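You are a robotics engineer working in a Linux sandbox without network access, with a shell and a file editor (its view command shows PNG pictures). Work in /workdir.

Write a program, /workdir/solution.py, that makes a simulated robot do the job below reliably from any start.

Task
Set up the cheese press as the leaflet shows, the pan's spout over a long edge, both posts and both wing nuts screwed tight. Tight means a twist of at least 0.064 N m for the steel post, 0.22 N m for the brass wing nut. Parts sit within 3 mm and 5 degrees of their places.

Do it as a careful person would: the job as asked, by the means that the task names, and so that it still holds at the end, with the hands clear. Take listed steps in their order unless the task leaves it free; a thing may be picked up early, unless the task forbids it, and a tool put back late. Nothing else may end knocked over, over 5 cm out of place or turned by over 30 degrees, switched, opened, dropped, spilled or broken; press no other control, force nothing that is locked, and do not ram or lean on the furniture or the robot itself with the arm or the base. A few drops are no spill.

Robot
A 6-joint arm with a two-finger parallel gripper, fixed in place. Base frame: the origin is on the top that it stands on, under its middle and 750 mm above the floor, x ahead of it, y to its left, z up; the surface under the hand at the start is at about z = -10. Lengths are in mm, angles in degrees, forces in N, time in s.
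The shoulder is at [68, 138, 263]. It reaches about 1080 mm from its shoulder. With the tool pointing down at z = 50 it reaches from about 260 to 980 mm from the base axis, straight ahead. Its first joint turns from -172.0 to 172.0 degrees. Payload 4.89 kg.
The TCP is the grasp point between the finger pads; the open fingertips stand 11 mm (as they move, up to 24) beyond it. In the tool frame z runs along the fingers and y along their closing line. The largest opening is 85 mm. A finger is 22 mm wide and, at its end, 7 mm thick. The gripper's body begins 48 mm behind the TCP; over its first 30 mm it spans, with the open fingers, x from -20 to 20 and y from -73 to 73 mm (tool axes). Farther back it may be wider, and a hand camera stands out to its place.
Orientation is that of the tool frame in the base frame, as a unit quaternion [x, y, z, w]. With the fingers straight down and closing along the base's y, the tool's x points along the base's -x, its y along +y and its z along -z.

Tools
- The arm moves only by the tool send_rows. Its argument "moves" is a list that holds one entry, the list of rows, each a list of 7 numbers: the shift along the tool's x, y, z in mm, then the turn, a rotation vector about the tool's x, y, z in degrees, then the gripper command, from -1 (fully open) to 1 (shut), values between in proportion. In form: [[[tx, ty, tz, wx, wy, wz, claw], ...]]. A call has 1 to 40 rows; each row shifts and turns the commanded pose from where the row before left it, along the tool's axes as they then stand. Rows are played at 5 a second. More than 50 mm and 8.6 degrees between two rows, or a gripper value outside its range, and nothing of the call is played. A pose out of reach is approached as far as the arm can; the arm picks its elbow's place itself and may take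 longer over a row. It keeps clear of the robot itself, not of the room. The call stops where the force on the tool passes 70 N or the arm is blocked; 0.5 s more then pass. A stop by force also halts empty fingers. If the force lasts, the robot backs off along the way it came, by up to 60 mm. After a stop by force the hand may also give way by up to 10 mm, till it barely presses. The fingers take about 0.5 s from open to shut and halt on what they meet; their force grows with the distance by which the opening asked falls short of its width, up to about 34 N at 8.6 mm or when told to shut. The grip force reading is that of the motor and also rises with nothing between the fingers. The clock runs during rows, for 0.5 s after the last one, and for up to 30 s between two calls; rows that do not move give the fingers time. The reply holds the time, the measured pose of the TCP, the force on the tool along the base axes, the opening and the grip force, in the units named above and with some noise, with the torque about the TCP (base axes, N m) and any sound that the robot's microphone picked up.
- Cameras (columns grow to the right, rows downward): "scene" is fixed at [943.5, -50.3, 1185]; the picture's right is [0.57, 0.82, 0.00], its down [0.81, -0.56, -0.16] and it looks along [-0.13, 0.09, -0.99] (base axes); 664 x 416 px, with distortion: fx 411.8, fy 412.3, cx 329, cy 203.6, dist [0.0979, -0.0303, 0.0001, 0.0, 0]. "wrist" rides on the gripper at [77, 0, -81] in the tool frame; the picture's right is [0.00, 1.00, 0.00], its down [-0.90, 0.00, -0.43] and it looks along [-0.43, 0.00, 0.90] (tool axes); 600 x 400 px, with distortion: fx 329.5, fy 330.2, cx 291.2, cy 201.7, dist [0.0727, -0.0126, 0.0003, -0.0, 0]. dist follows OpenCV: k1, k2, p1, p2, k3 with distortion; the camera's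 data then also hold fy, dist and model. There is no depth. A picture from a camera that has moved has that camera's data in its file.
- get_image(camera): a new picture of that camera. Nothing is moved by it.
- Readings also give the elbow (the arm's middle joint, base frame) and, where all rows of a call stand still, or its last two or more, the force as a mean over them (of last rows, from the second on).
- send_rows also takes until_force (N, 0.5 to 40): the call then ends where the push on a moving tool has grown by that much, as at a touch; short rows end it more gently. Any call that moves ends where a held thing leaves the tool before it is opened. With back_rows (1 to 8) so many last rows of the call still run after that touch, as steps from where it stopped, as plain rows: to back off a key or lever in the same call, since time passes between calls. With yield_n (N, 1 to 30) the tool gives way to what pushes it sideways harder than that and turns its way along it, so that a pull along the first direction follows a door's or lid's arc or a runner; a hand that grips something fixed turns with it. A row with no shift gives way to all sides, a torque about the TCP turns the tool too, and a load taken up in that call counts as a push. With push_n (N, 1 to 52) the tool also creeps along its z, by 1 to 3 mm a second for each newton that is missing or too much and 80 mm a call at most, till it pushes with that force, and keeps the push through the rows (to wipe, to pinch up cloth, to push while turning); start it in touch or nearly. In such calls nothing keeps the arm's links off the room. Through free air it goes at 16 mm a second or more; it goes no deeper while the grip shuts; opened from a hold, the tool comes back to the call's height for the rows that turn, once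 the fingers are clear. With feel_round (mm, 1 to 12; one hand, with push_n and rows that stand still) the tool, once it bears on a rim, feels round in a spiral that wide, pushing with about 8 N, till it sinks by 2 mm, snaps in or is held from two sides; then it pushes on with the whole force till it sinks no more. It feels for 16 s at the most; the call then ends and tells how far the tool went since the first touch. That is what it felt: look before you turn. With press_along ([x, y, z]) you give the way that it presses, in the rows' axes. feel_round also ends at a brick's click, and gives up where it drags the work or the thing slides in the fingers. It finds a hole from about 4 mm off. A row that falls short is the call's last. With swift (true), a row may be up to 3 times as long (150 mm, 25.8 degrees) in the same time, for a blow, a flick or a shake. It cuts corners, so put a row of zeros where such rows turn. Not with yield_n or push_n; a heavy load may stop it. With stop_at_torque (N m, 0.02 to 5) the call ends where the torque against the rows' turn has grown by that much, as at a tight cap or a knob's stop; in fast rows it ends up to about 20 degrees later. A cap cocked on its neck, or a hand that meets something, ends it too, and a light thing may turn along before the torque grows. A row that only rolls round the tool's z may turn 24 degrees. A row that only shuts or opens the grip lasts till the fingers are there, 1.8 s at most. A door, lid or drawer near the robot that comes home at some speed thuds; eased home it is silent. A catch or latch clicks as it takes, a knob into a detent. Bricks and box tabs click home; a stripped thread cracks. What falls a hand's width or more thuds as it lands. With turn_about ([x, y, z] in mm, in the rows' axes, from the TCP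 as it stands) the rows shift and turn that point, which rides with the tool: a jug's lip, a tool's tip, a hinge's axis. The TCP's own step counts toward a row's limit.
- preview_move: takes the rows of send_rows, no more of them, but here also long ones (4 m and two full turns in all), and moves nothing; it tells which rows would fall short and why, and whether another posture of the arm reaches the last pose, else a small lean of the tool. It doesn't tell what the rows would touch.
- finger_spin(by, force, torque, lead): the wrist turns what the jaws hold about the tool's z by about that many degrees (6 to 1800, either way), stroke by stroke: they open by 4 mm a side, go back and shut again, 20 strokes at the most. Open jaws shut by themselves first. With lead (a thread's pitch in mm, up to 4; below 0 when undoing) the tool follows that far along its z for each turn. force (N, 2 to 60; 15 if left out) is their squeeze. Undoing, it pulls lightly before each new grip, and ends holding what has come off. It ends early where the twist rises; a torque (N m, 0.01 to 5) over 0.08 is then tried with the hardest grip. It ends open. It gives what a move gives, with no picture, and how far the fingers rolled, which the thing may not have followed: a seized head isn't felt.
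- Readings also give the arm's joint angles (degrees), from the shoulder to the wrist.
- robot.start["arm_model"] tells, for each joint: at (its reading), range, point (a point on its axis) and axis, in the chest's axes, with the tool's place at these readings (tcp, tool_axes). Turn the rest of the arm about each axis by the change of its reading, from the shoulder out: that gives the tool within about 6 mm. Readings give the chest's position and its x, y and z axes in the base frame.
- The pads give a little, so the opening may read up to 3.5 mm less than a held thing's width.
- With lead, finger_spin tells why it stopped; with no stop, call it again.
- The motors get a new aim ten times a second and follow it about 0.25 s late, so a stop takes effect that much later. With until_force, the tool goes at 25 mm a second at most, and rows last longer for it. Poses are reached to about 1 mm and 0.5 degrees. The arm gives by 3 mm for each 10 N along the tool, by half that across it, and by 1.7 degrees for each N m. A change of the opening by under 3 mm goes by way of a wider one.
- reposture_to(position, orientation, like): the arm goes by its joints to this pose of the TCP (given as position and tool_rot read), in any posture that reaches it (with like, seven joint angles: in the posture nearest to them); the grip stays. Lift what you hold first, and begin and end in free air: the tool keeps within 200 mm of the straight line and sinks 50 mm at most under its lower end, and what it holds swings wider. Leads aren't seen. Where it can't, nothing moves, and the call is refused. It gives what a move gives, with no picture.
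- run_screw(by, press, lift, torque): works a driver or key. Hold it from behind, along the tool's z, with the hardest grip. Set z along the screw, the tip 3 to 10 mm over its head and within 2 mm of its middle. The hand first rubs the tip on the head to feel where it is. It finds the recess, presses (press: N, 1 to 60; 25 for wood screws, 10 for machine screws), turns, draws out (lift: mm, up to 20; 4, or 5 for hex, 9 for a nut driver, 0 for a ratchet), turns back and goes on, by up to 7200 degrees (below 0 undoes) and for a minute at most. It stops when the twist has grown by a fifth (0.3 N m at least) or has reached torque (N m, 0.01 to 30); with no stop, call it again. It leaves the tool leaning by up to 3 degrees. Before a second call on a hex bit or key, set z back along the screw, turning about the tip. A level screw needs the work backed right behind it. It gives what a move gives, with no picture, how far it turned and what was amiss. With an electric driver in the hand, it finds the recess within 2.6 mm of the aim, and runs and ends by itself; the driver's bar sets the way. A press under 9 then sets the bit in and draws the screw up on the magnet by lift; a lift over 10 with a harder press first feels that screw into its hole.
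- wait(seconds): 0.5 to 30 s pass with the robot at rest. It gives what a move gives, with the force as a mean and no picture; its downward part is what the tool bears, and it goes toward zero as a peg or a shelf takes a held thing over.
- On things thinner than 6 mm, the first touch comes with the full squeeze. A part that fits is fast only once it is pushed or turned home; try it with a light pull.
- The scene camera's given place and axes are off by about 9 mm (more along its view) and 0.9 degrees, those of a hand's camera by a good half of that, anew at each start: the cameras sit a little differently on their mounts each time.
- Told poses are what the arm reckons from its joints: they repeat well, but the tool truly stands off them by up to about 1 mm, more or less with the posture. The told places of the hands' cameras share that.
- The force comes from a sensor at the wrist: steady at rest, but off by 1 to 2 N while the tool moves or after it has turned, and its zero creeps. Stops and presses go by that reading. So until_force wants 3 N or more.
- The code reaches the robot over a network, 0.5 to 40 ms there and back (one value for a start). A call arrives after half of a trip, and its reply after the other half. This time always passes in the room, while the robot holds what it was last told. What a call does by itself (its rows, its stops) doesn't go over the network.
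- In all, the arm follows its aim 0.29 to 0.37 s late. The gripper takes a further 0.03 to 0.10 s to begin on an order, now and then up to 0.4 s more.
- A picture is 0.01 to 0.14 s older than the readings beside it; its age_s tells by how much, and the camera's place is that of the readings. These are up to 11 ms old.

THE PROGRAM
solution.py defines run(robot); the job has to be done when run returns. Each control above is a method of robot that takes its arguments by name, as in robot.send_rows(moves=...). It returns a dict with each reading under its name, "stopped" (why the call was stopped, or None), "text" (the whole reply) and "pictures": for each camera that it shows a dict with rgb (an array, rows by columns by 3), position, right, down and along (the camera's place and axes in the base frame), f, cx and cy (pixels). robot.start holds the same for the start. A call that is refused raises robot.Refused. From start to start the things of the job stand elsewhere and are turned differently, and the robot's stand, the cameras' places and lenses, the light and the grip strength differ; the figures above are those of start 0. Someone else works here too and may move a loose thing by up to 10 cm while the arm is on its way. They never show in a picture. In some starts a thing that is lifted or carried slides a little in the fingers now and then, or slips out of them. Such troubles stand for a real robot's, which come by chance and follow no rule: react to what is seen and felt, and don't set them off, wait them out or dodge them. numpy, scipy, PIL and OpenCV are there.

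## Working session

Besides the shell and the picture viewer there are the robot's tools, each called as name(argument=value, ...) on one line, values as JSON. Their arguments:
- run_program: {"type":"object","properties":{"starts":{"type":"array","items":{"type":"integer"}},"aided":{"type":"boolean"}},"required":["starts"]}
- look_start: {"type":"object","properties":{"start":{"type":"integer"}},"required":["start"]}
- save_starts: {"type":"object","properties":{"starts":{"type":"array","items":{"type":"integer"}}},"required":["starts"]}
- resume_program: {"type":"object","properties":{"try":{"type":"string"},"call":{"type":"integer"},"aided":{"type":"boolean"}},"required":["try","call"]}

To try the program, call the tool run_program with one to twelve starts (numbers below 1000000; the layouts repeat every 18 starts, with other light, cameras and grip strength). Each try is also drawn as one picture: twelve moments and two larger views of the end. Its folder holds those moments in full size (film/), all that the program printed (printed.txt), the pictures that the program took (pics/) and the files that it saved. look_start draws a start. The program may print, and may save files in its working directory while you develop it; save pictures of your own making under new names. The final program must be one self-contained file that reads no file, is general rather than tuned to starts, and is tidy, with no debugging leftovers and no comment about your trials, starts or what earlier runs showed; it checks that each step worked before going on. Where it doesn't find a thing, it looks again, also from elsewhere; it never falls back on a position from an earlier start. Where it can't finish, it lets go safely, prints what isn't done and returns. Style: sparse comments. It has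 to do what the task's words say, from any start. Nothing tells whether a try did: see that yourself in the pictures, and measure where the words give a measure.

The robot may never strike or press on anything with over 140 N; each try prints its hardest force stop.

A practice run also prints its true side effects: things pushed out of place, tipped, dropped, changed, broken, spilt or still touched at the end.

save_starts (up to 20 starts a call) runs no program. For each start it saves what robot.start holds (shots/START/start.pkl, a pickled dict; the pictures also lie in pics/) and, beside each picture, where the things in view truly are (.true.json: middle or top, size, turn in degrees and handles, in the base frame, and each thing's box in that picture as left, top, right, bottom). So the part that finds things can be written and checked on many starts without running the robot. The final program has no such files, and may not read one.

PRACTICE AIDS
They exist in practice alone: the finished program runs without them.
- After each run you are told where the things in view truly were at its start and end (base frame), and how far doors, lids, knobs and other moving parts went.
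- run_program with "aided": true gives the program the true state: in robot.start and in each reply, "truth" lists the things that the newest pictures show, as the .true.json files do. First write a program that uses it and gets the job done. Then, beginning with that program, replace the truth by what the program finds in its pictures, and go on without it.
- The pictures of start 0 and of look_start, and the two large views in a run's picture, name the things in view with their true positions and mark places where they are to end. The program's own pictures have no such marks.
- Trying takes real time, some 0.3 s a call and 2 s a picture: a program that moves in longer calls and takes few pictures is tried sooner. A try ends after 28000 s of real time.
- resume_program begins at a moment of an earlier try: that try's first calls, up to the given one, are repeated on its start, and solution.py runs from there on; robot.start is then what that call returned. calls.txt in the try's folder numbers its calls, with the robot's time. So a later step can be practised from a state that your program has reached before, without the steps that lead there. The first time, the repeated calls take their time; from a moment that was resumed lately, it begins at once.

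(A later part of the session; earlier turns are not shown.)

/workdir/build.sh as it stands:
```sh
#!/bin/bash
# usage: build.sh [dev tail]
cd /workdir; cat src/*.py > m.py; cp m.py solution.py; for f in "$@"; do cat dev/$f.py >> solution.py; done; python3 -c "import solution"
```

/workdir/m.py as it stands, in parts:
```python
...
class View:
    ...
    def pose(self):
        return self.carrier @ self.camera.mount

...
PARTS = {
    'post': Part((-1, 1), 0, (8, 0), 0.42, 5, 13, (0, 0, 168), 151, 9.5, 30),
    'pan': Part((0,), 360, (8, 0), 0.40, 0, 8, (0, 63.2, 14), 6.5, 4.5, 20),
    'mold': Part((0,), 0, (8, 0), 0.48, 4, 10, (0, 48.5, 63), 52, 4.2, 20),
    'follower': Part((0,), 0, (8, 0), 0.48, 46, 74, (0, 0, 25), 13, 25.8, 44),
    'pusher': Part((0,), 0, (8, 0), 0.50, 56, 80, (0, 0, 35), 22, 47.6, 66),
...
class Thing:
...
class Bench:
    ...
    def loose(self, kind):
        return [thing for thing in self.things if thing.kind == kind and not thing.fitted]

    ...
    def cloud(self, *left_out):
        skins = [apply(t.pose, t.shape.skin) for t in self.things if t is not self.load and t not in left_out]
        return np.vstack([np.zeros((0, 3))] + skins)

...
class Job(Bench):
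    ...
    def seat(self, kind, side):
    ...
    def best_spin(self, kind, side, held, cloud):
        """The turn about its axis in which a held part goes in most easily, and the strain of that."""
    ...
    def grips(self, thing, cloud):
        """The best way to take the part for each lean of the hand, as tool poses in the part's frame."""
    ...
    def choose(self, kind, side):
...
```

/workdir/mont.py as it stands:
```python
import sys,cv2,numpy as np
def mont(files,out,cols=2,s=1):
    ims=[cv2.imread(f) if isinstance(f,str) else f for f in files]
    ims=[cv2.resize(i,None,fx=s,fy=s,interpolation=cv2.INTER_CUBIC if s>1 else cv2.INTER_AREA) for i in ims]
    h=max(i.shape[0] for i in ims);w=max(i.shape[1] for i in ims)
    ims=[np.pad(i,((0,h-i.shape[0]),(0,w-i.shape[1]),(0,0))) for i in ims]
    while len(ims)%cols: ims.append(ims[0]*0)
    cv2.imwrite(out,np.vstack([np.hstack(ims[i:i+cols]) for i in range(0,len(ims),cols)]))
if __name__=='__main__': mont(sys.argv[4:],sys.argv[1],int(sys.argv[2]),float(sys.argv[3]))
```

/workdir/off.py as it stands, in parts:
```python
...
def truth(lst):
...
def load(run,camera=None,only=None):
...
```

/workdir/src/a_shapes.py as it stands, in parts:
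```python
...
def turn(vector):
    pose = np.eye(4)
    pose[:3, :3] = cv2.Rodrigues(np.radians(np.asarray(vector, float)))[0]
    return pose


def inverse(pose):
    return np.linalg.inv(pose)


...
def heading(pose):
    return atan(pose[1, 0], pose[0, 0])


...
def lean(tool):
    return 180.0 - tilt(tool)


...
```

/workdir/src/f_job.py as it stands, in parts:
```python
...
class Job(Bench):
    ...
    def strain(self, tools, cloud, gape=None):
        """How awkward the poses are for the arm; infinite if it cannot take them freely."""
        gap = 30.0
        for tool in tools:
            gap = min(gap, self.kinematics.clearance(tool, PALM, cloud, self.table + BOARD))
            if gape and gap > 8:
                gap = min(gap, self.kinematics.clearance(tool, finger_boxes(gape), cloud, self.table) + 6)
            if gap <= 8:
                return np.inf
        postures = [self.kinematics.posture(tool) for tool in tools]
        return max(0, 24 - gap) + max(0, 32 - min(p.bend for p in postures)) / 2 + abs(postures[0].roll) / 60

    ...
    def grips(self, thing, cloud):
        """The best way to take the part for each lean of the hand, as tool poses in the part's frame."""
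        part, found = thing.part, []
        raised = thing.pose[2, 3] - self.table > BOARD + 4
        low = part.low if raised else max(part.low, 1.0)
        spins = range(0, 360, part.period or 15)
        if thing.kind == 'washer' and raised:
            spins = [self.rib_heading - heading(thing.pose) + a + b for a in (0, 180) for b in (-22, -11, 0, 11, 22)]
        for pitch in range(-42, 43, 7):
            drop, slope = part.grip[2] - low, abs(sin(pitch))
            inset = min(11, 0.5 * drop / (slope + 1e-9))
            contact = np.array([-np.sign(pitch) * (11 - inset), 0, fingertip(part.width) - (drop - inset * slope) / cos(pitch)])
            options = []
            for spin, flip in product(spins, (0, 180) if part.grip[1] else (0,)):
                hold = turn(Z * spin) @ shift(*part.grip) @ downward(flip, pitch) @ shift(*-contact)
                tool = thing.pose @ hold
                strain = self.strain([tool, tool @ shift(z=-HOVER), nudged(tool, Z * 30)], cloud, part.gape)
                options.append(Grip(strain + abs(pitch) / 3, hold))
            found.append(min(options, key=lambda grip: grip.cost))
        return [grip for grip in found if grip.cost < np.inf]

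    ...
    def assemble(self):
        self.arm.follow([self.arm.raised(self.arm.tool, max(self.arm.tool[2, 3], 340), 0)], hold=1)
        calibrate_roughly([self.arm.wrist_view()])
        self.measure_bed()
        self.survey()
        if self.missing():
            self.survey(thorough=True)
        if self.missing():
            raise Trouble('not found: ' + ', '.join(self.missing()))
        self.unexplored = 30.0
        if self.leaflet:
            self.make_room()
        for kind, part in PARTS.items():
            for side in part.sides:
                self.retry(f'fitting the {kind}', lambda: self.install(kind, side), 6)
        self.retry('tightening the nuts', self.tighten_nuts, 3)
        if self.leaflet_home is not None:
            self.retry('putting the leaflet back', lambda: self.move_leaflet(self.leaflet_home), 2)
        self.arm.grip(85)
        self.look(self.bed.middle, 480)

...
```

```bash
cd /workdir; cat dev/log.py dev/full.py off.py t.py
```

```text
import pickle, time, os, json
np.set_printoptions(precision=1, suppress=True, linewidth=200)
NAMES = {'marble press bed': 'bed', 'drip pan': 'pan', 'cheese mold': 'mold', 'follower disc': 'follower', 'pusher block': 'pusher',
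         'maple press bar': 'bar', 'coil spring': 'spring', 'walnut yoke': 'yoke', 'brass washer': 'washer', 'steel post': 'post',
         'brass wing nut': 'nut', 'cheese press leaflet': 'leaflet'}
STD = {'text', 'truth', 'pictures', 'position', 'tool_rot', 'contact_force', 'torque', 'opening', 'finger_force', 'joint angles', 'elbow',
       'chest position', 'chest axes', 'time_s', "joints allow a turn about the tool's z of", 'mean force'}


class Logged:
    def __init__(self, robot):
        self.r, self.start, self.Refused, self.last = robot, robot.start, robot.Refused, robot.start
        self.n = 0
        self.f = open('log.txt', 'w')
        self.truth = robot.start.get('truth', [])
        self.job = None
        pickle.dump(robot.start, open('start.pkl', 'wb'))

    def say(self, *a):
        print(*a, file=self.f, flush=True)

    def __getattr__(self, name):
        def call(**kw):
            import sys
            out = getattr(self.r, name)(**kw)
            self.n += 1
            fr, st = sys._getframe(1), []
            while fr and fr.f_code.co_name != 'run':
                st.append(fr.f_code.co_name); fr = fr.f_back
            st = [s for s in st if s not in ('call', 'play', 'wrist_view', 'wrapped')][:3]
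            if name == 'get_image':
                self.truth = out.get('truth', [])
                o = dict(out, last={k: v for k, v in self.last.items() if k not in ('pictures', 'truth')}, stack=st)
                j = self.job
                if j:
                    o['state'] = j.dev_state()
                o['pictures'] = {c: dict(p, rgb=cv2.imencode('.png', p['rgb'])[1]) for c, p in out['pictures'].items()}
                pickle.dump(o, open(f'p{self.n:04d}.pkl', 'wb'))
                self.say(self.n, 'PIC', kw['camera'], '<'.join(st))
            else:
                self.last = out
                ex = ' '.join(f'{k[:40]}={str(v)[:70]}' for k, v in out.items() if k not in STD and v is not None and not k.startswith('stopped in'))
                self.say(self.n, out.get('time_s'), '<'.join(st), *[f'{k}={v}' for k, v in kw.items() if k != 'moves'],
                         str([out.get('position'), 'F', out.get('mean force', out.get('contact_force')), 'tz', out['torque'][2], 'o', out['opening'], 'j6', out['joint angles'][6]]).replace(', ', ' ').replace("'", '')[1:-1], ex)
            return out
        return call


def run(robot):
    import traceback
    robot = Logged(robot)
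    job = Job(robot)
    robot.job = job
    job.dev_state = lambda: dict(things=[(t.kind, t.pose.copy(), t.fitted) for t in job.things], mount=job.arm.camera.mount.copy(), table=job.table,
                                 held=job.held, load=job.load.kind if job.load else None)
    g = globals()
    t0 = time.process_time()

    def true_of(kind, pose):
        c = []
        for t in robot.truth:
            if NAMES.get(t['name']) == kind:
                P = shift(*t['centre'][:2], t['foot_top_z'][0]) @ turn(Z * t['yaw'])
                c.append((P @ shift(0, 11.5 * (kind == 'pan')), t['tilt']))
        if not c:
            return ''
        P, tl = min(c, key=lambda a: apart(a[0], pose))
        return f'ERR {pose[:3, 3] - P[:3, 3]} yaw {wrap(heading(pose) - heading(P), 180):.1f} tilt {tl}'

    last = {}

    def spy(name):
        f = g[name]
        def wrapped(*a, **k):
            r = f(*a, **k)
            last.setdefault(name, []).append(r)
            return r
        g[name] = wrapped
    spy('fit'); spy('best_of')

    def hook(name, after):
        f = getattr(job, name)
        def wrapped(*a, **k):
            last.clear()
            before = dict(held=job.held, bed=job.bed.pose if job.bed else None, things=list(job.things))
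            r = None
            try:
                r = f(*a, **k)
                return r
            finally:
                try:
                    robot.say('  ##', name, after(r, before, *a), f'cpu {time.process_time() - t0:.0f}')
                except Exception as e:
                    robot.say('  ##', name, 'hook failed', repr(e))
        setattr(job, name, wrapped)
    sc = lambda s: f'{s.score:.2f}/{s.seen:.2f}'
    hook('pinpoint', lambda r, b, t, v: f"{t.kind} {sc(last['best_of'][0])} dz {last['best_of'][0].pose[2, 3] - t.pose[2, 3]:.1f} {t.pose[:3, 3]} {true_of(t.kind, t.pose)}")
    hook('scan', lambda r, b, *a: [f'{t.kind} {t.pose[:3, 3]} {true_of(t.kind, t.pose)[:24]}' for t in job.things if t not in b['things']])
    hook('slabs', lambda r, b, v, k, *a: f"{k} {[sc(s) for s in r[:3]]} {r[0].pose[:3, 3]} {heading(r[0].pose):.1f} {true_of(k, r[0].pose)}")
    hook('measure_bed', lambda r, b: f"{job.bed.pose[:3, 3]} {true_of('bed', job.bed.pose)} mount {(inverse(MOUNT) @ job.arm.camera.mount)[:3, 3]}")
    hook('track_bed', lambda r, b, v: f"{r} {sc(last['fit'][0])} d {(last['fit'][0].pose - b['bed'])[:2, 3]} {heading(last['fit'][0].pose) - heading(b['bed']):.2f} {true_of('bed', job.bed.pose)}")
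    hook('track_load', lambda r, b, v: f"{job.load.kind} {sc(last['fit'][0])} slid {sc(last['best_of'][-1])} d {(job.held - b['held'])[:3, 3]} {rotation_between(inverse(job.held), inverse(b['held']))} {true_of(job.load.kind, job.load.pose)}")
    hook('inspect', lambda r, b, t, s: f"{t.kind} {sc(last['fit'][-1])} off {(last['fit'][-1].pose - job.bed.pose @ shift(s * 95, 0, 25 + t.part.seat))[:3, 3]} {true_of(t.kind, t.pose)}")
    hook('choose', lambda r, b, k, s: f"{k} {s} at {r[0].pose[:3, 3]} lean {lean(r[0].pose @ r[1]):.0f} {np.array(job.kinematics.posture(r[0].pose @ r[1])[:3])}")
    hook('enter', lambda r, b, seat: f"{r} {(job.arm.tool @ job.held - seat)[:3, 3]}")
    hook('free_place_for_leaflet', lambda r, b: f"{(r - job.leaflet.pose)[:2, 3]} {heading(r) - heading(job.leaflet.pose):.0f}")
    import builtins
    g['print'] = lambda *a, **k: builtins.print(*a, **k) if 'file' in k else (builtins.print(f'[{robot.n}]', *a), robot.say('  !!', *a))
    try:
        job.assemble()
    except (Trouble, robot.Refused) as trouble:
        print(f'Stopped: {trouble}')
    except Exception:
        print(traceback.format_exc()[-900:])
    print('Not done: ' + ', '.join(job.undone()) if job.undone() else 'done', f'cpu {time.process_time() - t0:.0f}')
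import pickle, glob, time, sys, os
from m import *
from mont import mont
np.set_printoptions(precision=2, suppress=True, linewidth=200)
NAMES = {'marble press bed': 'bed', 'drip pan': 'pan', 'cheese mold': 'mold', 'follower disc': 'follower', 'pusher block': 'pusher',
         'maple press bar': 'bar', 'coil spring': 'spring', 'walnut yoke': 'yoke', 'brass washer': 'washer', 'steel post': 'post',
         'brass wing nut': 'nut', 'cheese press leaflet': 'leaflet'}
def truth(lst):
    out=[]
    for t in lst:
        k=NAMES.get(t['name'])
        if not k: continue
        P=shift(*t['centre'][:2],t['foot_top_z'][0])@turn(Z*t['yaw'])
        if k=='pan': P=P@shift(0,11.5,0)
        out.append((k,P))
    return out
def mkview(o,cam,camera):
    p=dict(o['pictures'][cam])
    if p['rgb'].ndim<3: p['rgb']=cv2.imdecode(p['rgb'],1)
    if cam=='scene': return View(p,told_pose(p),Camera(np.eye(4)))
    last=o.get('last',o)
    tool=told_pose(p)@inverse(MOUNT); tool[:3,3]=last['position']
    v=View(p,tool,camera,finger_boxes(last['opening'])); v.last=last
    return v
def load(run,camera=None,only=None):
    camera=camera or Camera(MOUNT); out=[]
    for f in sorted(glob.glob(run+'/p*.pkl'),key=lambda f:int(f.split('/p')[-1][:-4])):
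        n=int(f.split('/p')[-1][:-4])
        if only is not None and n not in only: continue
        o=pickle.load(open(f,'rb'))
        for cam in o['pictures']:
            v=mkview(o,cam,camera); v.cam=cam; v.n=n; v.truth=truth(o.get('truth',[])); v.o=o; out.append(v)
    return out
def draw(v,items,s=2,others=()):
    im=cv2.resize(v.rgb[...,::-1],None,fx=s,fy=s,interpolation=cv2.INTER_CUBIC)
    for it in items:
        k,P=it[:2]; col=it[2] if len(it)>2 else (0,255,0)
        sh=SHAPES[k] if isinstance(k,str) else k
        e,_=v.visible(sh,P,others)
        if not len(e): continue
        for p in v.project(apply(P,e[:,:3])):
            cv2.circle(im,(int(((p[0]+.5)*s-.5)*16),int(((p[1]+.5)*s-.5)*16)),12,col,-1,cv2.LINE_AA,4)
    return im
def err(P,T,period=360): return np.array([*(P[:3,3]-T[:3,3]),wrap(heading(P)-heading(T),period)])
from off import *
import json
LEAF={6:(365,28,93),10:(384,-143,104),11:(311,305,30),12:(363,321,51)}
class R: pass
for s in map(int,sys.argv[1:]):
    r=R(); r.start=pickle.load(open(f'shots/{s}/start.pkl','rb'))
    T=truth(json.load(open(f'shots/{s}/pics/000_scene.true.json'))['things'])
    j=Job(r); j.things=[Thing(k,P) for k,P in T]; j.bed=j.loose('bed')[0]; j.table=j.bed.pose[2,3]
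    if s in LEAF: j.things.append(Thing('leaflet',shift(*LEAF[s][:2],j.table)@turn(Z*LEAF[s][2])))
    j.leaflet=j.loose('leaflet')[0]; j.rib_heading=heading(j.loose('bar')[0].pose)
    t=time.time();g=j.free_place_for_leaflet();print(s,'leaflet',(g-j.leaflet.pose)[:2,3],round(heading(g)-heading(j.leaflet.pose)),round(time.time()-t),end=' ');j.leaflet.pose=g
    for k,p in PARTS.items():
        for side in p.sides:
            try: th,h=j.choose(k,side)
            except Trouble: print(k,'FAIL',end=' ');continue
            tool=th.pose@h; po=j.kinematics.posture(tool); gap=j.kinematics.clearance(tool,PALM,j.cloud(th),j.table+8)
            c,sp=j.best_spin(k,side,inverse(h),j.cloud(th))
            if lean(tool)>1 or gap<24 or c>8: print('%s[l%d b%d r%d g%d c%d]'%(k,round(lean(tool)),po.bend,po.roll,gap,c),end=' ')
            th.pose=j.seat(k,side)@turn(Z*sp);th.fitted=True;j.fitted[k,side]=th
    print(round(time.time()-t),flush=True)
```

```bash
cd /workdir; python3 - <<'E'
import re
p='src/f_job.py'; s=open(p).read()
s=s.replace('''        return max(0, 24 - gap) + max(0, 32''','''        return max(0, (24 if gape else 12) - gap) + max(0, 32''')
s=s.replace('''            if gap <= 8:
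                return np.inf''','''            if gap <= (8 if gape else 5):
                return np.inf''')
s=s.replace('''        self.unexplored = 30.0
''','''        self.unexplored, self.rib_heading = 30.0, heading(self.loose('bar')[0].pose)
''')
open(p,'w').write(s)
E
./build.sh log full; timeout 500 python3 t.py 0 1 12
```

```text
0 leaflet [0. 0.] 0 19 mold[l7 b74 r-7 g30 c2] bar[l7 b52 r-82 g30 c5] spring[l21 b97 r48 g16 c1] yoke[l0 b71 r-84 g23 c5] 40
1 leaflet [ 0. 30.] -24 16 post[l21 b43 r4 g30 c0] bar[l7 b34 r-40 g30 c4] spring[l28 b57 r27 g22 c1] washer[l21 b26 r-10 g16 c1] washer[l35 b32 r-12 g25 c1] nut[l7 b34 r-31 g30 c0] 33
12 leaflet [0. 0.] -20 11 post[l14 b32 r-11 g30 c1] bar[l7 b34 r-40 g30 c4] spring[l21 b75 r-76 g16 c2] washer[l28 b37 r-10 g21 c0] washer[l35 b32 r-12 g26 c1] nut[l7 b35 r-31 g30 c0] 25
```

View /workdir/start0/pics/000_scene.png

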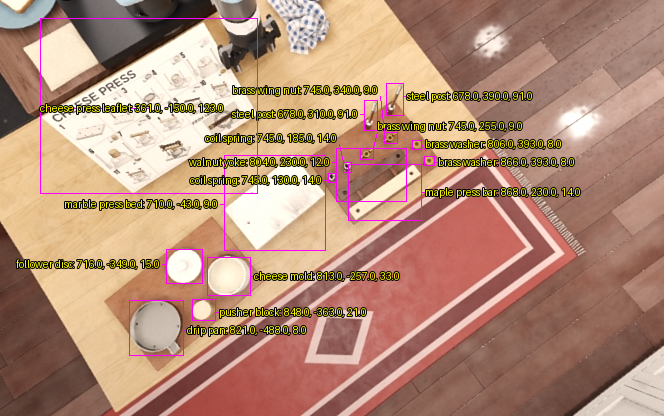

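```bash
cd /workdir; cat > t2.py <<'E'
from off import *
import json
class R: pass
for s in map(int,sys.argv[1:]):
    r=R(); r.start=pickle.load(open(f'shots/{s}/start.pkl','rb'))
    T=truth(json.load(open(f'shots/{s}/pics/000_scene.true.json'))['things'])
    j=Job(r); j.things=[Thing(k,P) for k,P in T]; j.bed=j.loose('bed')[0]; j.table=j.bed.pose[2,3]
    j.rib_heading=heading(j.loose('bar')[0].pose)
    for k,p in PARTS.items():
        for side in p.sides:
            if k in('mold','bar','spring'):
                for th in j.loose(k):
                    cl=j.cloud(th)
                    print(k,side,th.pose[:3,3],[(round(lean(g.hold)),round(g.cost,1),round(j.best_spin(k,side,inverse(g.hold),cl)[0],1)) for g in j.grips(th,cl)][3:-3])
            th,h=j.choose(k,side)
            c,sp=j.best_spin(k,side,inverse(h),j.cloud(th))
            th.pose=j.seat(k,side)@turn(Z*sp);th.fitted=True;j.fitted[k,side]=th
            if k=='yoke': sys.exit()
E
python3 t2.py 0 | sed 's/np.float64//g'
```

```text
mold 0 [ 813. -257.   -2.] [(21, (7.1), (2.0)), (14, (4.8), (2.0)), (7, (2.5), (2.1)), (0, (0.0), (4.8)), (7, (2.3), (4.7)), (14, (4.7), (5.0)), (21, (7.3), (4.4))]
bar 0 [868. 230.   6.] [(21, (20.5), (inf)), (14, (18.1), (inf)), (7, (15.8), (inf)), (0, (13.4), (12.0)), (7, (15.7), (5.1)), (14, (18.0), (5.0)), (21, (20.3), (4.8))]
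spring -1 [745. 130.  -2.] [(21, (15.4), (2.1)), (14, (15.2), (4.5)), (7, (13.2), (6.3)), (0, (10.5), (7.4)), (7, (13.9), (6.3)), (14, (15.3), (4.5)), (21, (16.8), (2.0))]
spring -1 [745. 185.  -2.] [(21, (14.7), (2.1)), (14, (12.5), (4.5)), (7, (9.9), (6.3)), (0, (7.3), (7.4)), (7, (9.7), (6.3)), (14, (12.2), (4.5)), (21, (14.7), (1.3))]
spring 1 [745. 130.  -2.] [(21, (15.4), (1.9)), (14, (15.2), (4.3)), (7, (13.2), (6.1)), (0, (10.5), (7.2)), (7, (13.9), (6.1)), (14, (15.3), (4.3)), (21, (16.8), (1.9))]
```

```bash
cd /workdir; sed -i 's|Grip(strain + abs(pitch) / 3, hold)|Grip(strain + abs(pitch) / 3 + 3 * bool(pitch), hold)|' src/f_job.py
sed -i "s|th.pose=j.seat(k,side)@turn(Z\*sp)|th.pose=j.seat(k,side)@shift(z=-5*(k=='post'))@turn(Z*sp)|" t.py
./build.sh log full; timeout 500 python3 t.py 0 1 12
```

```text
0 leaflet [0. 0.] 0 10 spring[l0 b88 r134 g19 c2] 29
1 leaflet [ 0. 30.] -24 10 post[l21 b43 r4 g30 c0] spring[l0 b82 r140 g17 c1] washer[l21 b26 r-10 g20 c1] washer[l35 b32 r-12 g25 c1] nut[l7 b34 r-31 g30 c0] 24
12 leaflet [0. 0.] -20 11 post[l14 b32 r-11 g30 c1] spring[l0 b82 r140 g17 c1] washer[l28 b37 r-10 g21 c0] washer[l35 b32 r-12 g26 c1] nut[l7 b35 r-31 g30 c0] 25
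```

run_program(starts=[0], aided=true)

```text
start 0: the program ran to its end; ended at 1801 s after 986 calls; force stops 0; side effects: none; picture: runs/013_start0/film.png
truly, at the start (base frame, mm): marble press bed middle [710.0, -43.0, 9.0], turned 95.0 degrees; drip pan middle [821.0, -488.0, 8.0], turned 95.0 degrees; cheese mold middle [813.0, -257.0, 33.0], turned 95.0 degrees; follower disc middle [716.0, -349.0, 15.0], turned 95.0 degrees; pusher block middle [848.0, -363.0, 21.0], turned 95.0 degrees; maple press bar middle [868.0, 230.0, 14.0], turned 90.0 degrees; coil spring middle [745.0, 130.0, 14.0], turned 90.0 degrees; coil spring middle [745.0, 185.0, 14.0], turned 90.0 degrees; walnut yoke middle [804.0, 230.0, 12.0], turned 90.0 degrees; brass washer middle [866.0, 393.0, 8.0], turned 90.0 degrees; brass washer middle [806.0, 393.0, 8.0], turned 90.0 degrees; steel post middle [678.0, 310.0, 91.0], turned 90.0 degrees; brass wing nut middle [745.0, 255.0, 9.0], turned 90.0 degrees; steel post middle [678.0, 390.0, 91.0], turned 90.0 degrees; brass wing nut middle [745.0, 340.0, 9.0], turned 90.0 degrees; cheese press leaflet middle [361.0, -150.0, 123.0], turned 90.0 degrees
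truly, at the end (base frame, mm): marble press bed middle [710.0, -43.0, 9.0], turned 95.0 degrees; drip pan middle [721.0, -42.0, 25.0], turned 94.0 degrees; cheese mold middle [709.0, -44.0, 53.0], turned 70.0 degrees; follower disc middle [709.0, -43.0, 77.0], turned 130.0 degrees; pusher block middle [709.0, -43.0, 93.0], turned 130.0 degrees; maple press bar middle [710.0, -44.0, 123.0], turned -85.0 degrees; walnut yoke middle [711.0, -44.0, 169.0], turned -85.0 degrees; brass washer middle [703.0, 51.0, 178.0], turned 33.0 degrees; brass washer middle [719.0, -139.0, 177.0], turned 33.0 degrees; steel post middle [718.0, -138.0, 108.0], turned 65.0 degrees; brass wing nut middle [702.0, 51.0, 191.0], turned -40.0 degrees; steel post middle [702.0, 51.0, 108.0], turned 65.0 degrees; brass wing nut middle [718.0, -138.0, 191.0], turned -132.0 degrees
[460] fitting the spring: it would not go in
[986] done cpu 99
```

View /workdir/runs/013_start0/film.png

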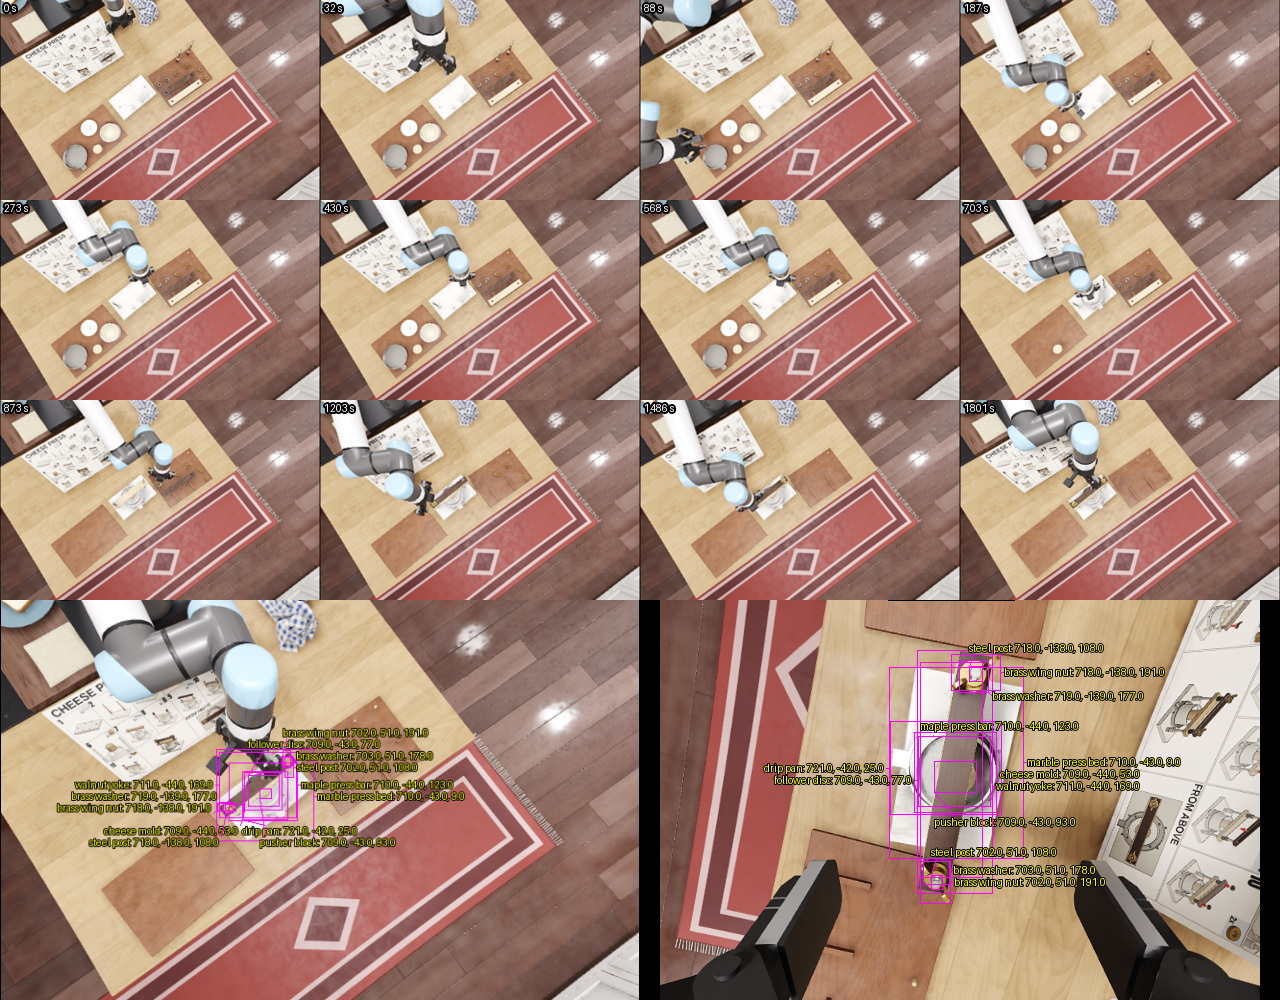

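```bash
cd /workdir; grep -E '##|!!' runs/013_start0/log.txt | cut -c1-200
```

```text
  ## slabs bed ['0.65/1.00', '0.30/1.00', '0.29/1.00'] [695.7 -69.   -3.3] 95.2 ERR [-14.3 -26.    6.7] yaw 0.2 tilt 0 cpu 5
  ## slabs bed ['0.65/1.00', '0.26/1.00', '0.22/1.00'] [709.  -41.9  -9.9] 94.9 ERR [-1.   1.1  0.1] yaw -0.1 tilt 0 cpu 7
  ## slabs leaflet ['0.79/0.92', '0.42/0.91', '0.41/0.88'] [ 362.9 -150.9   -7.2] 90.1  cpu 10
  ## measure_bed [710.1 -42.9 -10.2] ERR [ 0.1  0.1 -0.2] yaw -0.2 tilt 0 mount [-2.4  2.3 -3.2] cpu 13
  ## scan ['bar [867.9 231.    5.8] ERR [-0.1  1.  -0.2] yaw', 'yoke [803.7 230.3   5.8] ERR [-0.3  0.3 -0.2] yaw', 'washer [806.  394.1   4.8] ERR [ 0.   1.1 -0.2] yaw', 'washer [866.1 394.1   4.8] E
  ## scan ['pan [ 810.2 -488.7   -2.2] ERR [ 0.6  0.3 -0.2] yaw', 'mold [ 813.6 -256.9   -2.2] ERR [ 0.6  0.1 -0.2] yaw', 'follower [ 716.6 -348.5   -2.2] ERR [ 0.6  0.5 -0.2] yaw', 'pusher [ 848.3 -3
  ## free_place_for_leaflet [0. 0.] 0 cpu 43
  ## choose post -1 at [677.2 310.7  -2.2] lean 0 [15.5 86.1  0.5] cpu 46
  ## pinpoint post 0.64/1.00 dz -3.3 [678.1 309.1  -2.2] ERR [ 0.1 -0.9 -0.2] yaw -90.0 tilt 0 cpu 47
  ## pinpoint post 0.57/1.00 dz 0.0 [677.5 310.8   1.2] ERR [-0.5  0.8  3.2] yaw -90.0 tilt 0 cpu 47
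  ## track_load post 0.60/0.80 slid 0.61/0.82 d [-0.6  0.3 -0. ] [-0.1 -0.2  0. ] ERR [1.1 1.3 3.3] yaw 89.8 tilt 0 cpu 47
  ## track_bed False 0.65/0.87 d [0.  0.3] -0.00 ERR [ 0.1  0.1 -0.2] yaw -0.2 tilt 0 cpu 47
  ## enter True [ 1.2 -0.4  3.6] cpu 47
  ## track_bed False 0.59/0.87 d [0.  0.1] 0.03 ERR [ 0.1  0.1 -0.2] yaw -0.2 tilt 0 cpu 48
  ## inspect post 0.51/1.00 off [ 0.4 -0.1 -5.5] ERR [ 0.5  0.3 -0.2] yaw -90.0 tilt 0 cpu 48
  ## choose post 1 at [677.1 391.4  -2.2] lean 0 [21.8 77.7  6.8] cpu 50
  ## pinpoint post 0.63/1.00 dz -3.0 [676.9 391.7  -2.2] ERR [-1.1  1.7 -0.2] yaw -90.0 tilt 0 cpu 50
  ## pinpoint post 0.57/1.00 dz 2.5 [677.3 390.5  -2.2] ERR [-0.7  0.5 -0.2] yaw -90.0 tilt 0 cpu 50
  ## track_load post 0.46/0.82 slid 0.58/0.80 d [-3.1 -0.2 -0.1] [ 0.1 -0.9  0. ] ERR [ 2.7 -0.1  0.1] yaw -89.4 tilt 1 cpu 51
  ## track_bed False 0.73/0.87 d [-0.3 -0.4] 0.05 ERR [ 0.1  0.1 -0.2] yaw -0.2 tilt 0 cpu 51
  ## enter True [ 0.1 -0.   0.3] cpu 51
  ## track_bed False 0.61/0.82 d [ 0.  -0.3] 0.01 ERR [ 0.1  0.1 -0.2] yaw -0.2 tilt 0 cpu 52
  ## inspect post 0.44/1.00 off [ 0.  -0.1 -4.9] ERR [ 0.2  0.6 -0.2] yaw -89.9 tilt 0 cpu 52
  ## choose pan 0 at [ 810.2 -488.7   -2.2] lean 0 [-44.8  51.8  41.1] cpu 52
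  ## pinpoint pan 0.55/1.00 dz 2.0 [ 810.1 -488.1   -2.2] ERR [ 0.6  0.9 -0.2] yaw 0.6 tilt 0 cpu 52
  ## pinpoint pan 0.53/1.00 dz 1.7 [ 809.9 -488.2   -2.2] ERR [ 0.4  0.8 -0.2] yaw 0.6 tilt 0 cpu 53
  ## track_load pan 0.33/0.31 slid 0.54/0.31 d [-0.8  0.   1. ] [-0.1  0.4  0.2] ERR [ 0.3  0.5 -0.1] yaw 1.0 tilt 0 cpu 54
  ## track_bed False 0.58/0.16 d [-0.   0.2] 0.01 ERR [ 0.1  0.1 -0.2] yaw -0.2 tilt 0 cpu 54
  ## enter True [ 0.1 -0.1 -0.9] cpu 54
  ## track_bed False 0.68/0.65 d [ 0.3 -0.1] 0.01 ERR [ 0.1  0.1 -0.2] yaw -0.2 tilt 0 cpu 54
  ## inspect pan 0.48/1.00 off [-0.5 -0.1  1.2] ERR [ 0.1  0.8 -0.2] yaw 0.7 tilt 0 cpu 55
  ## choose mold 0 at [ 813.6 -256.9   -2.2] lean 0 [-32.1  67.7  -2.1] cpu 57
  ## pinpoint mold 0.79/0.92 dz 1.0 [ 813.4 -256.9   -2.2] ERR [ 0.4  0.1 -0.2] yaw 85.0 tilt 0 cpu 58
  ## pinpoint mold 0.79/0.92 dz 0.9 [ 813.5 -256.9   -2.2] ERR [ 0.5  0.1 -0.2] yaw 85.0 tilt 0 cpu 58
  ## track_load mold 0.55/0.54 slid 0.70/0.55 d [ 0.1 -0.8  0.2] [0.5 0.2 0.3] ERR [-0.3  0.1  0.7] yaw 85.0 tilt 1 cpu 59
  ## track_bed False 0.50/0.36 d [0.1 0.3] -0.01 ERR [ 0.1  0.1 -0.2] yaw -0.2 tilt 0 cpu 59
  ## enter True [-0.7 -0.1  0.4] cpu 59
  ## track_bed False 0.67/0.55 d [-0.2 -0.2] -0.00 ERR [ 0.1  0.1 -0.2] yaw -0.2 tilt 0 cpu 59
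  ## inspect mold 0.80/1.00 off [-1.6 -0.5  0.8] ERR [-0.5  0.6 -0.2] yaw 85.1 tilt 0 cpu 59
  ## choose follower 0 at [ 716.6 -348.5   -2.2] lean 0 [-38.3  78.9   6.7] cpu 61
  ## pinpoint follower 0.71/1.00 dz 0.8 [ 716.7 -348.3   -2.2] ERR [ 0.7  0.7 -0.2] yaw 85.0 tilt 0 cpu 61
  ## pinpoint follower 0.70/1.00 dz 0.9 [ 716.7 -348.5   -2.2] ERR [ 0.7  0.5 -0.2] yaw 85.0 tilt 0 cpu 61
  ## track_load follower 0.63/0.70 slid 0.65/0.70 d [-0.1  0.1 -0.1] [-0.1 -0.1 -0. ] ERR [ 0.   0.2 -0.2] yaw 84.5 tilt 0 cpu 62
  ## track_bed False 0.63/0.48 d [-0.  -0.3] -0.02 ERR [ 0.1  0.1 -0.2] yaw -0.2 tilt 0 cpu 62
  ## enter True [0.5 0.5 0.2] cpu 62
  ## track_bed False 0.67/0.55 d [-0.3 -0.3] 0.04 ERR [ 0.1  0.1 -0.2] yaw -0.2 tilt 0 cpu 63
  ## inspect follower 0.44/0.69 off [-1.1 -0.1  0.2] ERR [ 0.1  0.  -0.2] yaw 84.6 tilt 0 cpu 63
  ## choose pusher 0 at [ 848.3 -362.5   -2.2] lean 0 [-33.6  44.1  -3.6] cpu 64
  ## pinpoint pusher 0.86/1.00 dz -1.4 [ 848.3 -362.1   -2.2] ERR [ 0.3  0.9 -0.2] yaw 85.0 tilt 0 cpu 64
  ## pinpoint pusher 0.78/1.00 dz -0.6 [ 848.2 -362.1   -2.2] ERR [ 0.2  0.9 -0.2] yaw 85.0 tilt 0 cpu 64
  ## track_load pusher 0.50/0.68 slid 0.68/0.68 d [-0.7  0.1  1.5] [-0.1  3.1 -0. ] ERR [ 0.2  0.1 -1.8] yaw 84.7 tilt 0 cpu 65
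  ## track_bed False 0.67/0.57 d [-0.2 -0.2] 0.01 ERR [ 0.1  0.1 -0.2] yaw -0.2 tilt 0 cpu 65
  ## enter True [ 1.   0.7 -0.5] cpu 65
  ## track_bed False 0.64/0.52 d [-0.2 -0.2] -0.02 ERR [ 0.1  0.1 -0.2] yaw -0.2 tilt 0 cpu 66
  ## inspect pusher 0.74/1.00 off [-1.7  0.5 -0.6] ERR [ 0.4  0.6 -0.2] yaw 84.7 tilt 0 cpu 66
  ## choose bar 0 at [867.9 231.    5.8] lean 0 [  5.5  55.1 -84.5] cpu 66
  ## pinpoint bar 0.84/1.00 dz 0.6 [867.8 230.9   5.8] ERR [-0.2  0.9 -0.2] yaw 0.0 tilt 0 cpu 66
  ## pinpoint bar 0.84/1.00 dz 0.7 [867.7 230.9   5.8] ERR [-0.3  0.9 -0.2] yaw -0.0 tilt 0 cpu 67
  ## track_load bar 0.63/0.32 slid 0.67/0.31 d [-0.  0.  0.] [0.  0.  0.1] ERR [-0.   0.4  0.1] yaw -0.4 tilt 0 cpu 67
  ## track_bed False 0.69/0.29 d [ 0.  -0.3] -0.02 ERR [ 0.1  0.1 -0.2] yaw -0.2 tilt 0 cpu 67
  ## enter True [-0.1 -0.6  0.3] cpu 67
  ## track_bed False 0.63/0.61 d [-0.  -0.2] -0.04 ERR [ 0.1  0.1 -0.2] yaw -0.2 tilt 0 cpu 68
  ## inspect bar 0.73/0.88 off [-0.1 -0.5  0.5] ERR [ 0.1  0.6 -0.2] yaw -0.5 tilt 0 cpu 68
  ## choose spring -1 at [744.7 185.2  -2.2] lean 0 [  4.2  86.3 -40.8] cpu 71
  ## pinpoint spring 0.66/1.00 dz 0.3 [744.7 185.8  -2.2] ERR [-0.3  0.8 -0.2] yaw -90.0 tilt 0 cpu 71
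  ## pinpoint spring 0.59/1.00 dz 0.4 [745.  185.8  -2.2] ERR [-0.   0.8 -0.2] yaw -90.0 tilt 0 cpu 71
  ## track_load spring 0.49/0.51 slid 0.52/0.51 d [-0.1  0.  -0. ] [ 0. -0.  0.] ERR [ 0.4  0.3 -1.2] yaw -89.2 tilt 1 cpu 72
  ## track_bed False 0.73/0.44 d [-0.2  0.2] -0.05 ERR [ 0.1  0.1 -0.2] yaw -0.2 tilt 0 cpu 72
  ## enter True [0.1 0.6 1.5] cpu 72
  ## track_bed False 0.63/0.56 d [-0.1  0.2] -0.02 ERR [ 0.1  0.1 -0.2] yaw -0.2 tilt 0 cpu 72
  ## inspect spring 0.43/0.87 off [ 0.3 -0.8  0.9] ERR [0.5 0.6 3.8] yaw 89.8 tilt 3 cpu 72
  ## choose spring 1 at [744.9 130.4  -2.2] lean 0 [ -0.3  88.8 134.7] cpu 74
  ## pinpoint spring 0.63/1.00 dz 3.8 [747.6 128.6 -10.2] ERR [ 2.6 -1.4 -8.2] yaw -90.0 tilt 0 cpu 74
  ## pinpoint spring 0.43/1.00 dz -0.3 [745.  130.7 -10.2] ERR [ 0.   0.7 -8.2] yaw -90.0 tilt 0 cpu 74
  ## track_load spring 0.21/0.53 slid 0.51/0.55 d [-4.8  0.  -1.2] [ 0.   2.1 -0. ] ERR [ 4.8 -0.3 -5.6] yaw -90.0 tilt 0 cpu 75
  ## track_bed False 0.77/0.50 d [-0.1 -0.4] 0.01 ERR [ 0.1  0.1 -0.2] yaw -0.2 tilt 0 cpu 75
  ## enter False [ 1.1  0.  62.7] cpu 75
  ## track_load spring 0.52/0.55 slid 0.53/0.55 d [0. 0. 0.] [ 0.  0. -0.] ERR [ 4.7 -0.3 -5.7] yaw 89.9 tilt 2 cpu 75
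  ## track_bed False 0.73/0.51 d [-0.3 -0.1] 0.02 ERR [ 0.1  0.1 -0.2] yaw -0.2 tilt 0 cpu 75
  ## enter False [ 0.3 -0.2 62.8] cpu 75
  ## track_load spring 0.52/0.54 slid 0.52/0.56 d [0. 0. 0.] [ 0.  0. -0.] ERR [ 4.5 -0.7 -5. ] yaw -90.0 tilt 2 cpu 76
  ## track_bed False 0.74/0.51 d [-0.4 -0.3] 0.05 ERR [ 0.1  0.1 -0.2] yaw -0.2 tilt 0 cpu 76
  ## enter False [ 0.3 -0.1 62.8] cpu 76
  ## track_load spring 0.50/0.54 slid 0.50/0.54 d [0. 0. 0.] [ 0.  0. -0.] ERR [ 5.4 -0.9 -5.7] yaw -90.0 tilt 2 cpu 76
  ## track_bed False 0.73/0.51 d [-0.3 -0.3] 0.03 ERR [ 0.1  0.1 -0.2] yaw -0.2 tilt 0 cpu 76
  ## enter False [ 0.7 -0.3 62.7] cpu 76
  ## track_load spring 0.50/0.54 slid 0.51/0.56 d [0. 0. 0.] [ 0.  0. -0.] ERR [ 5.1 -0.4 -5. ] yaw 90.0 tilt 2 cpu 77
  ## track_bed False 0.75/0.51 d [-0.2 -0.5] 0.03 ERR [ 0.1  0.1 -0.2] yaw -0.2 tilt 0 cpu 77
  ## enter False [ 0.5  0.2 62.6] cpu 77
  ## track_load spring 0.52/0.54 slid 0.51/0.55 d [0. 0. 0.] [ 0.  0. -0.] ERR [ 5.  -0.6 -5.1] yaw 89.8 tilt 2 cpu 77
  ## track_bed False 0.72/0.52 d [-0.4 -0.3] 0.04 ERR [ 0.1  0.1 -0.2] yaw -0.2 tilt 0 cpu 77
  ## enter False [ 0.3  0.1 62.7] cpu 77
  ## track_load spring 0.51/0.54 slid 0.53/0.51 d [ 0.  0. -0.] [ 0.  0. -0.] ERR [ 5.4 -0.1 -5.9] yaw 89.8 tilt 2 cpu 77
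  ## track_bed False 0.74/0.51 d [-0.2 -0.3] 0.01 ERR [ 0.1  0.1 -0.2] yaw -0.2 tilt 0 cpu 77
  ## enter False [ 0.8 -0.2 62.8] cpu 77
  ## track_load spring 0.52/0.53 slid 0.51/0.51 d [-0.  0. -0.] [ 0.  0. -0.] ERR [ 4.5 -0.4 -5.4] yaw 89.8 tilt 2 cpu 78
  ## track_bed False 0.74/0.51 d [-0.3 -0.1] 0.04 ERR [ 0.1  0.1 -0.2] yaw -0.2 tilt 0 cpu 78
  ## enter False [-0.3  0.  62.7] cpu 78
  ## track_load spring 0.49/0.53 slid 0.50/0.54 d [-0.  0. -0.] [ 0.  0. -0.] ERR [ 4.9 -0.5 -5.5] yaw 89.8 tilt 2 cpu 78
  ## track_bed False 0.71/0.52 d [-0.4 -0.4] 0.02 ERR [ 0.1  0.1 -0.2] yaw -0.2 tilt 0 cpu 78
  !! fitting the spring: it would not go in
  ## choose spring 1 at [744.9 130.7  -7. ] lean 0 [ -0.3  88.8 134.8] cpu 80
  ## pinpoint spring 0.59/1.00 dz 2.6 [750.1 131.1 -10.2] ERR [ 2.1 -2.9 -8.2] yaw 90.0 tilt 0 cpu 80
  ## pinpoint spring 0.41/1.00 dz -0.4 [748.6 134.1 -10.2] ERR [ 0.6  0.1 -8.2] yaw 90.0 tilt 0 cpu 80
  ## track_load spring 0.22/0.53 slid 0.52/0.52 d [-4.9  0.  -1.7] [-0.  -0.2 -0. ] ERR [ 4.6 -0.4 -5.4] yaw 89.8 tilt 1 cpu 81
  ## track_bed False 0.77/0.50 d [-0.2 -0.4] 0.00 ERR [ 0.1  0.1 -0.2] yaw -0.2 tilt 0 cpu 81
  ## enter False [ 0.4  0.1 63.4] cpu 81
  ## track_load spring 0.40/0.52 slid 0.50/0.52 d [-0. -0. -0.] [-0.  0. -0.] ERR [ 3.8 -0.6 -4.6] yaw -89.8 tilt 0 cpu 81
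  ## track_bed False 0.77/0.51 d [-0.3 -0.2] 0.02 ERR [ 0.1  0.1 -0.2] yaw -0.2 tilt 0 cpu 81
  ## enter False [ 0.4  0.  63.4] cpu 81
  ## track_load spring 0.47/0.51 slid 0.53/0.52 d [-0.  0. -0.] [-0.  0. -0.] ERR [ 4.2 -0.7 -4.5] yaw 89.7 tilt 1 cpu 82
  ## track_bed False 0.76/0.51 d [-0.3 -0.4] 0.03 ERR [ 0.1  0.1 -0.2] yaw -0.2 tilt 0 cpu 82
  ## enter False [ 1.   0.1 63.3] cpu 82
  ## track_load spring 0.46/0.51 slid 0.51/0.52 d [ 0.  0. -0.] [-0.  0. -0.] ERR [ 4.1 -0.8 -4.9] yaw 89.9 tilt 1 cpu 82
  ## track_bed False 0.74/0.52 d [-0.5 -0.5] 0.03 ERR [ 0.1  0.1 -0.2] yaw -0.2 tilt 0 cpu 82
  ## enter False [ 0.7  0.5 63.4] cpu 82
  ## track_load spring 0.44/0.51 slid 0.48/0.56 d [ 0.  0. -0.] [-0.  0. -0.] ERR [ 4.3 -0.3 -4.7] yaw 89.9 tilt 0 cpu 82
  ## track_bed False 0.76/0.51 d [-0.3 -0.1] 0.00 ERR [ 0.1  0.1 -0.2] yaw -0.2 tilt 0 cpu 83
  ## enter False [ 0.6 -0.2 63.5] cpu 83
  ## track_load spring 0.42/0.51 slid 0.48/0.56 d [0. 0. 0.] [-0.  0. -0.] ERR [ 4.5 -0.2 -4.8] yaw 89.9 tilt 0 cpu 83
  ## track_bed False 0.76/0.51 d [-0.3 -0.2] 0.00 ERR [ 0.1  0.1 -0.2] yaw -0.2 tilt 0 cpu 83
  ## enter True [ 1.9 -0.2  1.4] cpu 83
  ## track_bed False 0.69/0.55 d [-0.2 -0.3] 0.01 ERR [ 0.1  0.1 -0.2] yaw -0.2 tilt 0 cpu 84
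  ## inspect spring 0.60/0.87 off [ 0.1 -0.6 -0.3] ERR [ 0.2  0.1 -0.2] yaw -89.2 tilt 0 cpu 84
  ## choose yoke 0 at [803.7 230.3   5.8] lean 0 [  6.   71.9 -84.1] cpu 84
  ## pinpoint yoke 0.69/1.00 dz 2.1 [803.7 230.7   5.8] ERR [-0.3  0.7 -0.2] yaw 0.0 tilt 0 cpu 84
  ## pinpoint yoke 0.68/1.00 dz 0.8 [803.8 230.8   5.8] ERR [-0.2  0.8 -0.2] yaw 0.1 tilt 0 cpu 85
  ## track_load yoke 0.62/0.33 slid 0.78/0.33 d [-0.4  0.  -0.1] [-0.  -0.1 -0.2] ERR [-0.3 -0.2 -0.2] yaw 0.3 tilt 0 cpu 85
  ## track_bed False 0.62/0.41 d [ 0.  -0.4] -0.01 ERR [ 0.1  0.1 -0.2] yaw -0.2 tilt 0 cpu 85
  ## enter True [ 0.4 -0.1  0.2] cpu 85
  ## track_bed False 0.61/0.49 d [-0.2 -0.4] -0.09 ERR [ 0.1  0.1 -0.2] yaw -0.2 tilt 0 cpu 86
  ## inspect yoke 0.64/0.91 off [ 1.2 -0.4 -0.7] ERR [ 0.3 -0.3 -0.2] yaw -0.1 tilt 0 cpu 86
  ## choose washer -1 at [806.  394.1   4.8] lean 0 [ 18.7  52.5 -49.3] cpu 87
  ## pinpoint washer 0.70/1.00 dz 2.8 [805.4 393.5   4.8] ERR [-0.6  0.5 -0.2] yaw -90.0 tilt 0 cpu 88
  ## pinpoint washer 0.66/1.00 dz 0.2 [805.8 393.6   4.8] ERR [-0.2  0.6 -0.2] yaw -90.0 tilt 0 cpu 88
  ## track_load washer 0.73/0.71 slid 0.75/0.71 d [-0.1 -0.  -0.1] [-0.  0.  0.] ERR [ 0.2  0.4 -0.2] yaw 89.9 tilt 0 cpu 89
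  ## track_bed False 0.73/0.43 d [-0.5 -0.1] -0.01 ERR [ 0.1  0.1 -0.2] yaw -0.2 tilt 0 cpu 89
  ## enter True [ 0.  -0.1  5.4] cpu 89
  ## track_bed False 0.61/0.51 d [-0.2  0.1] 0.05 ERR [ 0.1  0.1 -0.2] yaw -0.2 tilt 0 cpu 89
  ## inspect washer 0.78/0.83 off [ 0.2 -0.5  0.5] ERR [ 0.3 -0.1 -0.2] yaw -88.1 tilt 0 cpu 89
  ## choose washer 1 at [866.1 394.1   4.8] lean 0 [ 17.5  31.1 -50.6] cpu 90
  ## pinpoint washer 0.71/1.00 dz 3.2 [865.7 393.6   4.8] ERR [-0.3  0.6 -0.2] yaw -90.0 tilt 0 cpu 90
  ## pinpoint washer 0.67/1.00 dz 1.2 [865.7 394.    4.8] ERR [-0.3  1.  -0.2] yaw -90.0 tilt 0 cpu 90
  ## track_load washer 0.70/0.71 slid 0.74/0.71 d [-0.1 -0.  -0.1] [-0. -0.  0.] ERR [ 0.8  0.2 -0.5] yaw 89.7 tilt 0 cpu 91
  ## track_bed False 0.74/0.43 d [-0.2 -0.2] -0.00 ERR [ 0.1  0.1 -0.2] yaw -0.2 tilt 0 cpu 91
  ## enter True [0.2 0.6 6.6] cpu 91
  ## track_bed False 0.73/0.51 d [-0.4 -0.2] 0.01 ERR [ 0.1  0.1 -0.2] yaw -0.2 tilt 0 cpu 92
  ## inspect washer 0.75/0.83 off [-0.2  0.6  0.1] ERR [-0.1  0.4 -0.2] yaw -88.2 tilt 0 cpu 92
  ## choose nut -1 at [744.8 341.   -2.2] lean 0 [ 16.4  73.9 -73.5] cpu 92
  ## pinpoint nut 0.51/1.00 dz 2.0 [744.8 340.6  -2.2] ERR [-0.2  0.6 -0.2] yaw -0.0 tilt 0 cpu 93
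  ## pinpoint nut 0.50/1.00 dz 0.4 [744.6 340.7  -2.2] ERR [-0.4  0.7 -0.2] yaw -0.2 tilt 0 cpu 93
  ## track_load nut 0.45/0.80 slid 0.54/0.80 d [-0.   0.1 -0. ] [ 0. -0. -0.] ERR [-0.   0.  -0.6] yaw 0.2 tilt 0 cpu 94
  ## track_bed False 0.70/0.40 d [-0.1  0.1] 0.01 ERR [ 0.1  0.1 -0.2] yaw -0.2 tilt 0 cpu 94
  ## enter True [-0.5  0.  -1.5] cpu 94
  ## track_bed False 0.64/0.51 d [-0.5  0. ] 0.01 ERR [ 0.1  1.1 -0.2] yaw -0.2 tilt 0 cpu 94
  ## inspect nut 0.47/0.96 off [-0.2 -0.3 -0.6] ERR [-0.1  0.1  1.1] yaw -0.2 tilt 0 cpu 94
  ## choose nut 1 at [745.  255.4  -2.2] lean 0 [  9.9  81.7 -80.2] cpu 95
  ## pinpoint nut 0.48/1.00 dz 3.4 [745.  255.8  -2.2] ERR [ 0.   0.8 -0.2] yaw 0.2 tilt 0 cpu 95
  ## pinpoint nut 0.47/1.00 dz 0.5 [744.9 256.   -2.2] ERR [-0.1  1.  -0.2] yaw -0.1 tilt 0 cpu 96
  ## track_load nut 0.52/0.80 slid 0.54/0.81 d [-0.1  0.  -0. ] [ 0. -0. -0.] ERR [ 0.7  0.2 -0.2] yaw -0.2 tilt 0 cpu 96
  ## track_bed False 0.72/0.40 d [-0.5 -0.3] -0.17 ERR [ 0.1  1.1 -0.2] yaw -0.2 tilt 0 cpu 96
  ## enter True [ 0.3  0.2 -1.1] cpu 96
  ## track_bed False 0.72/0.57 d [-0.5 -0.3] -0.01 ERR [ 0.1  0.1 -0.2] yaw -0.2 tilt 0 cpu 97
  ## inspect nut 0.46/0.96 off [-0.1 -0.2 -0.6] ERR [-0.   0.5  1.1] yaw 0.2 tilt 0 cpu 97
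  ## track_bed False 0.75/0.48 d [-0.5  0.2] -0.05 ERR [ 0.1  0.1 -0.2] yaw -0.2 tilt 0 cpu 97
  ## track_bed False 0.74/0.48 d [-0.8 -0. ] 0.03 ERR [ 0.1  0.1 -0.2] yaw -0.2 tilt 0 cpu 98
  ## track_bed False 0.76/0.48 d [-0.5 -0.1] 0.01 ERR [ 0.1  0.1 -0.2] yaw -0.2 tilt 0 cpu 98
  ## track_bed False 0.74/0.48 d [-0.4  0.1] -0.02 ERR [ 0.1  0.1 -0.2] yaw -0.2 tilt 0 cpu 99
  ## track_bed False 0.71/0.31 d [ 0.  -0.4] -0.01 ERR [ 0.1  0.1 -0.2] yaw -0.2 tilt 0 cpu 99
  !! done cpu 99
```

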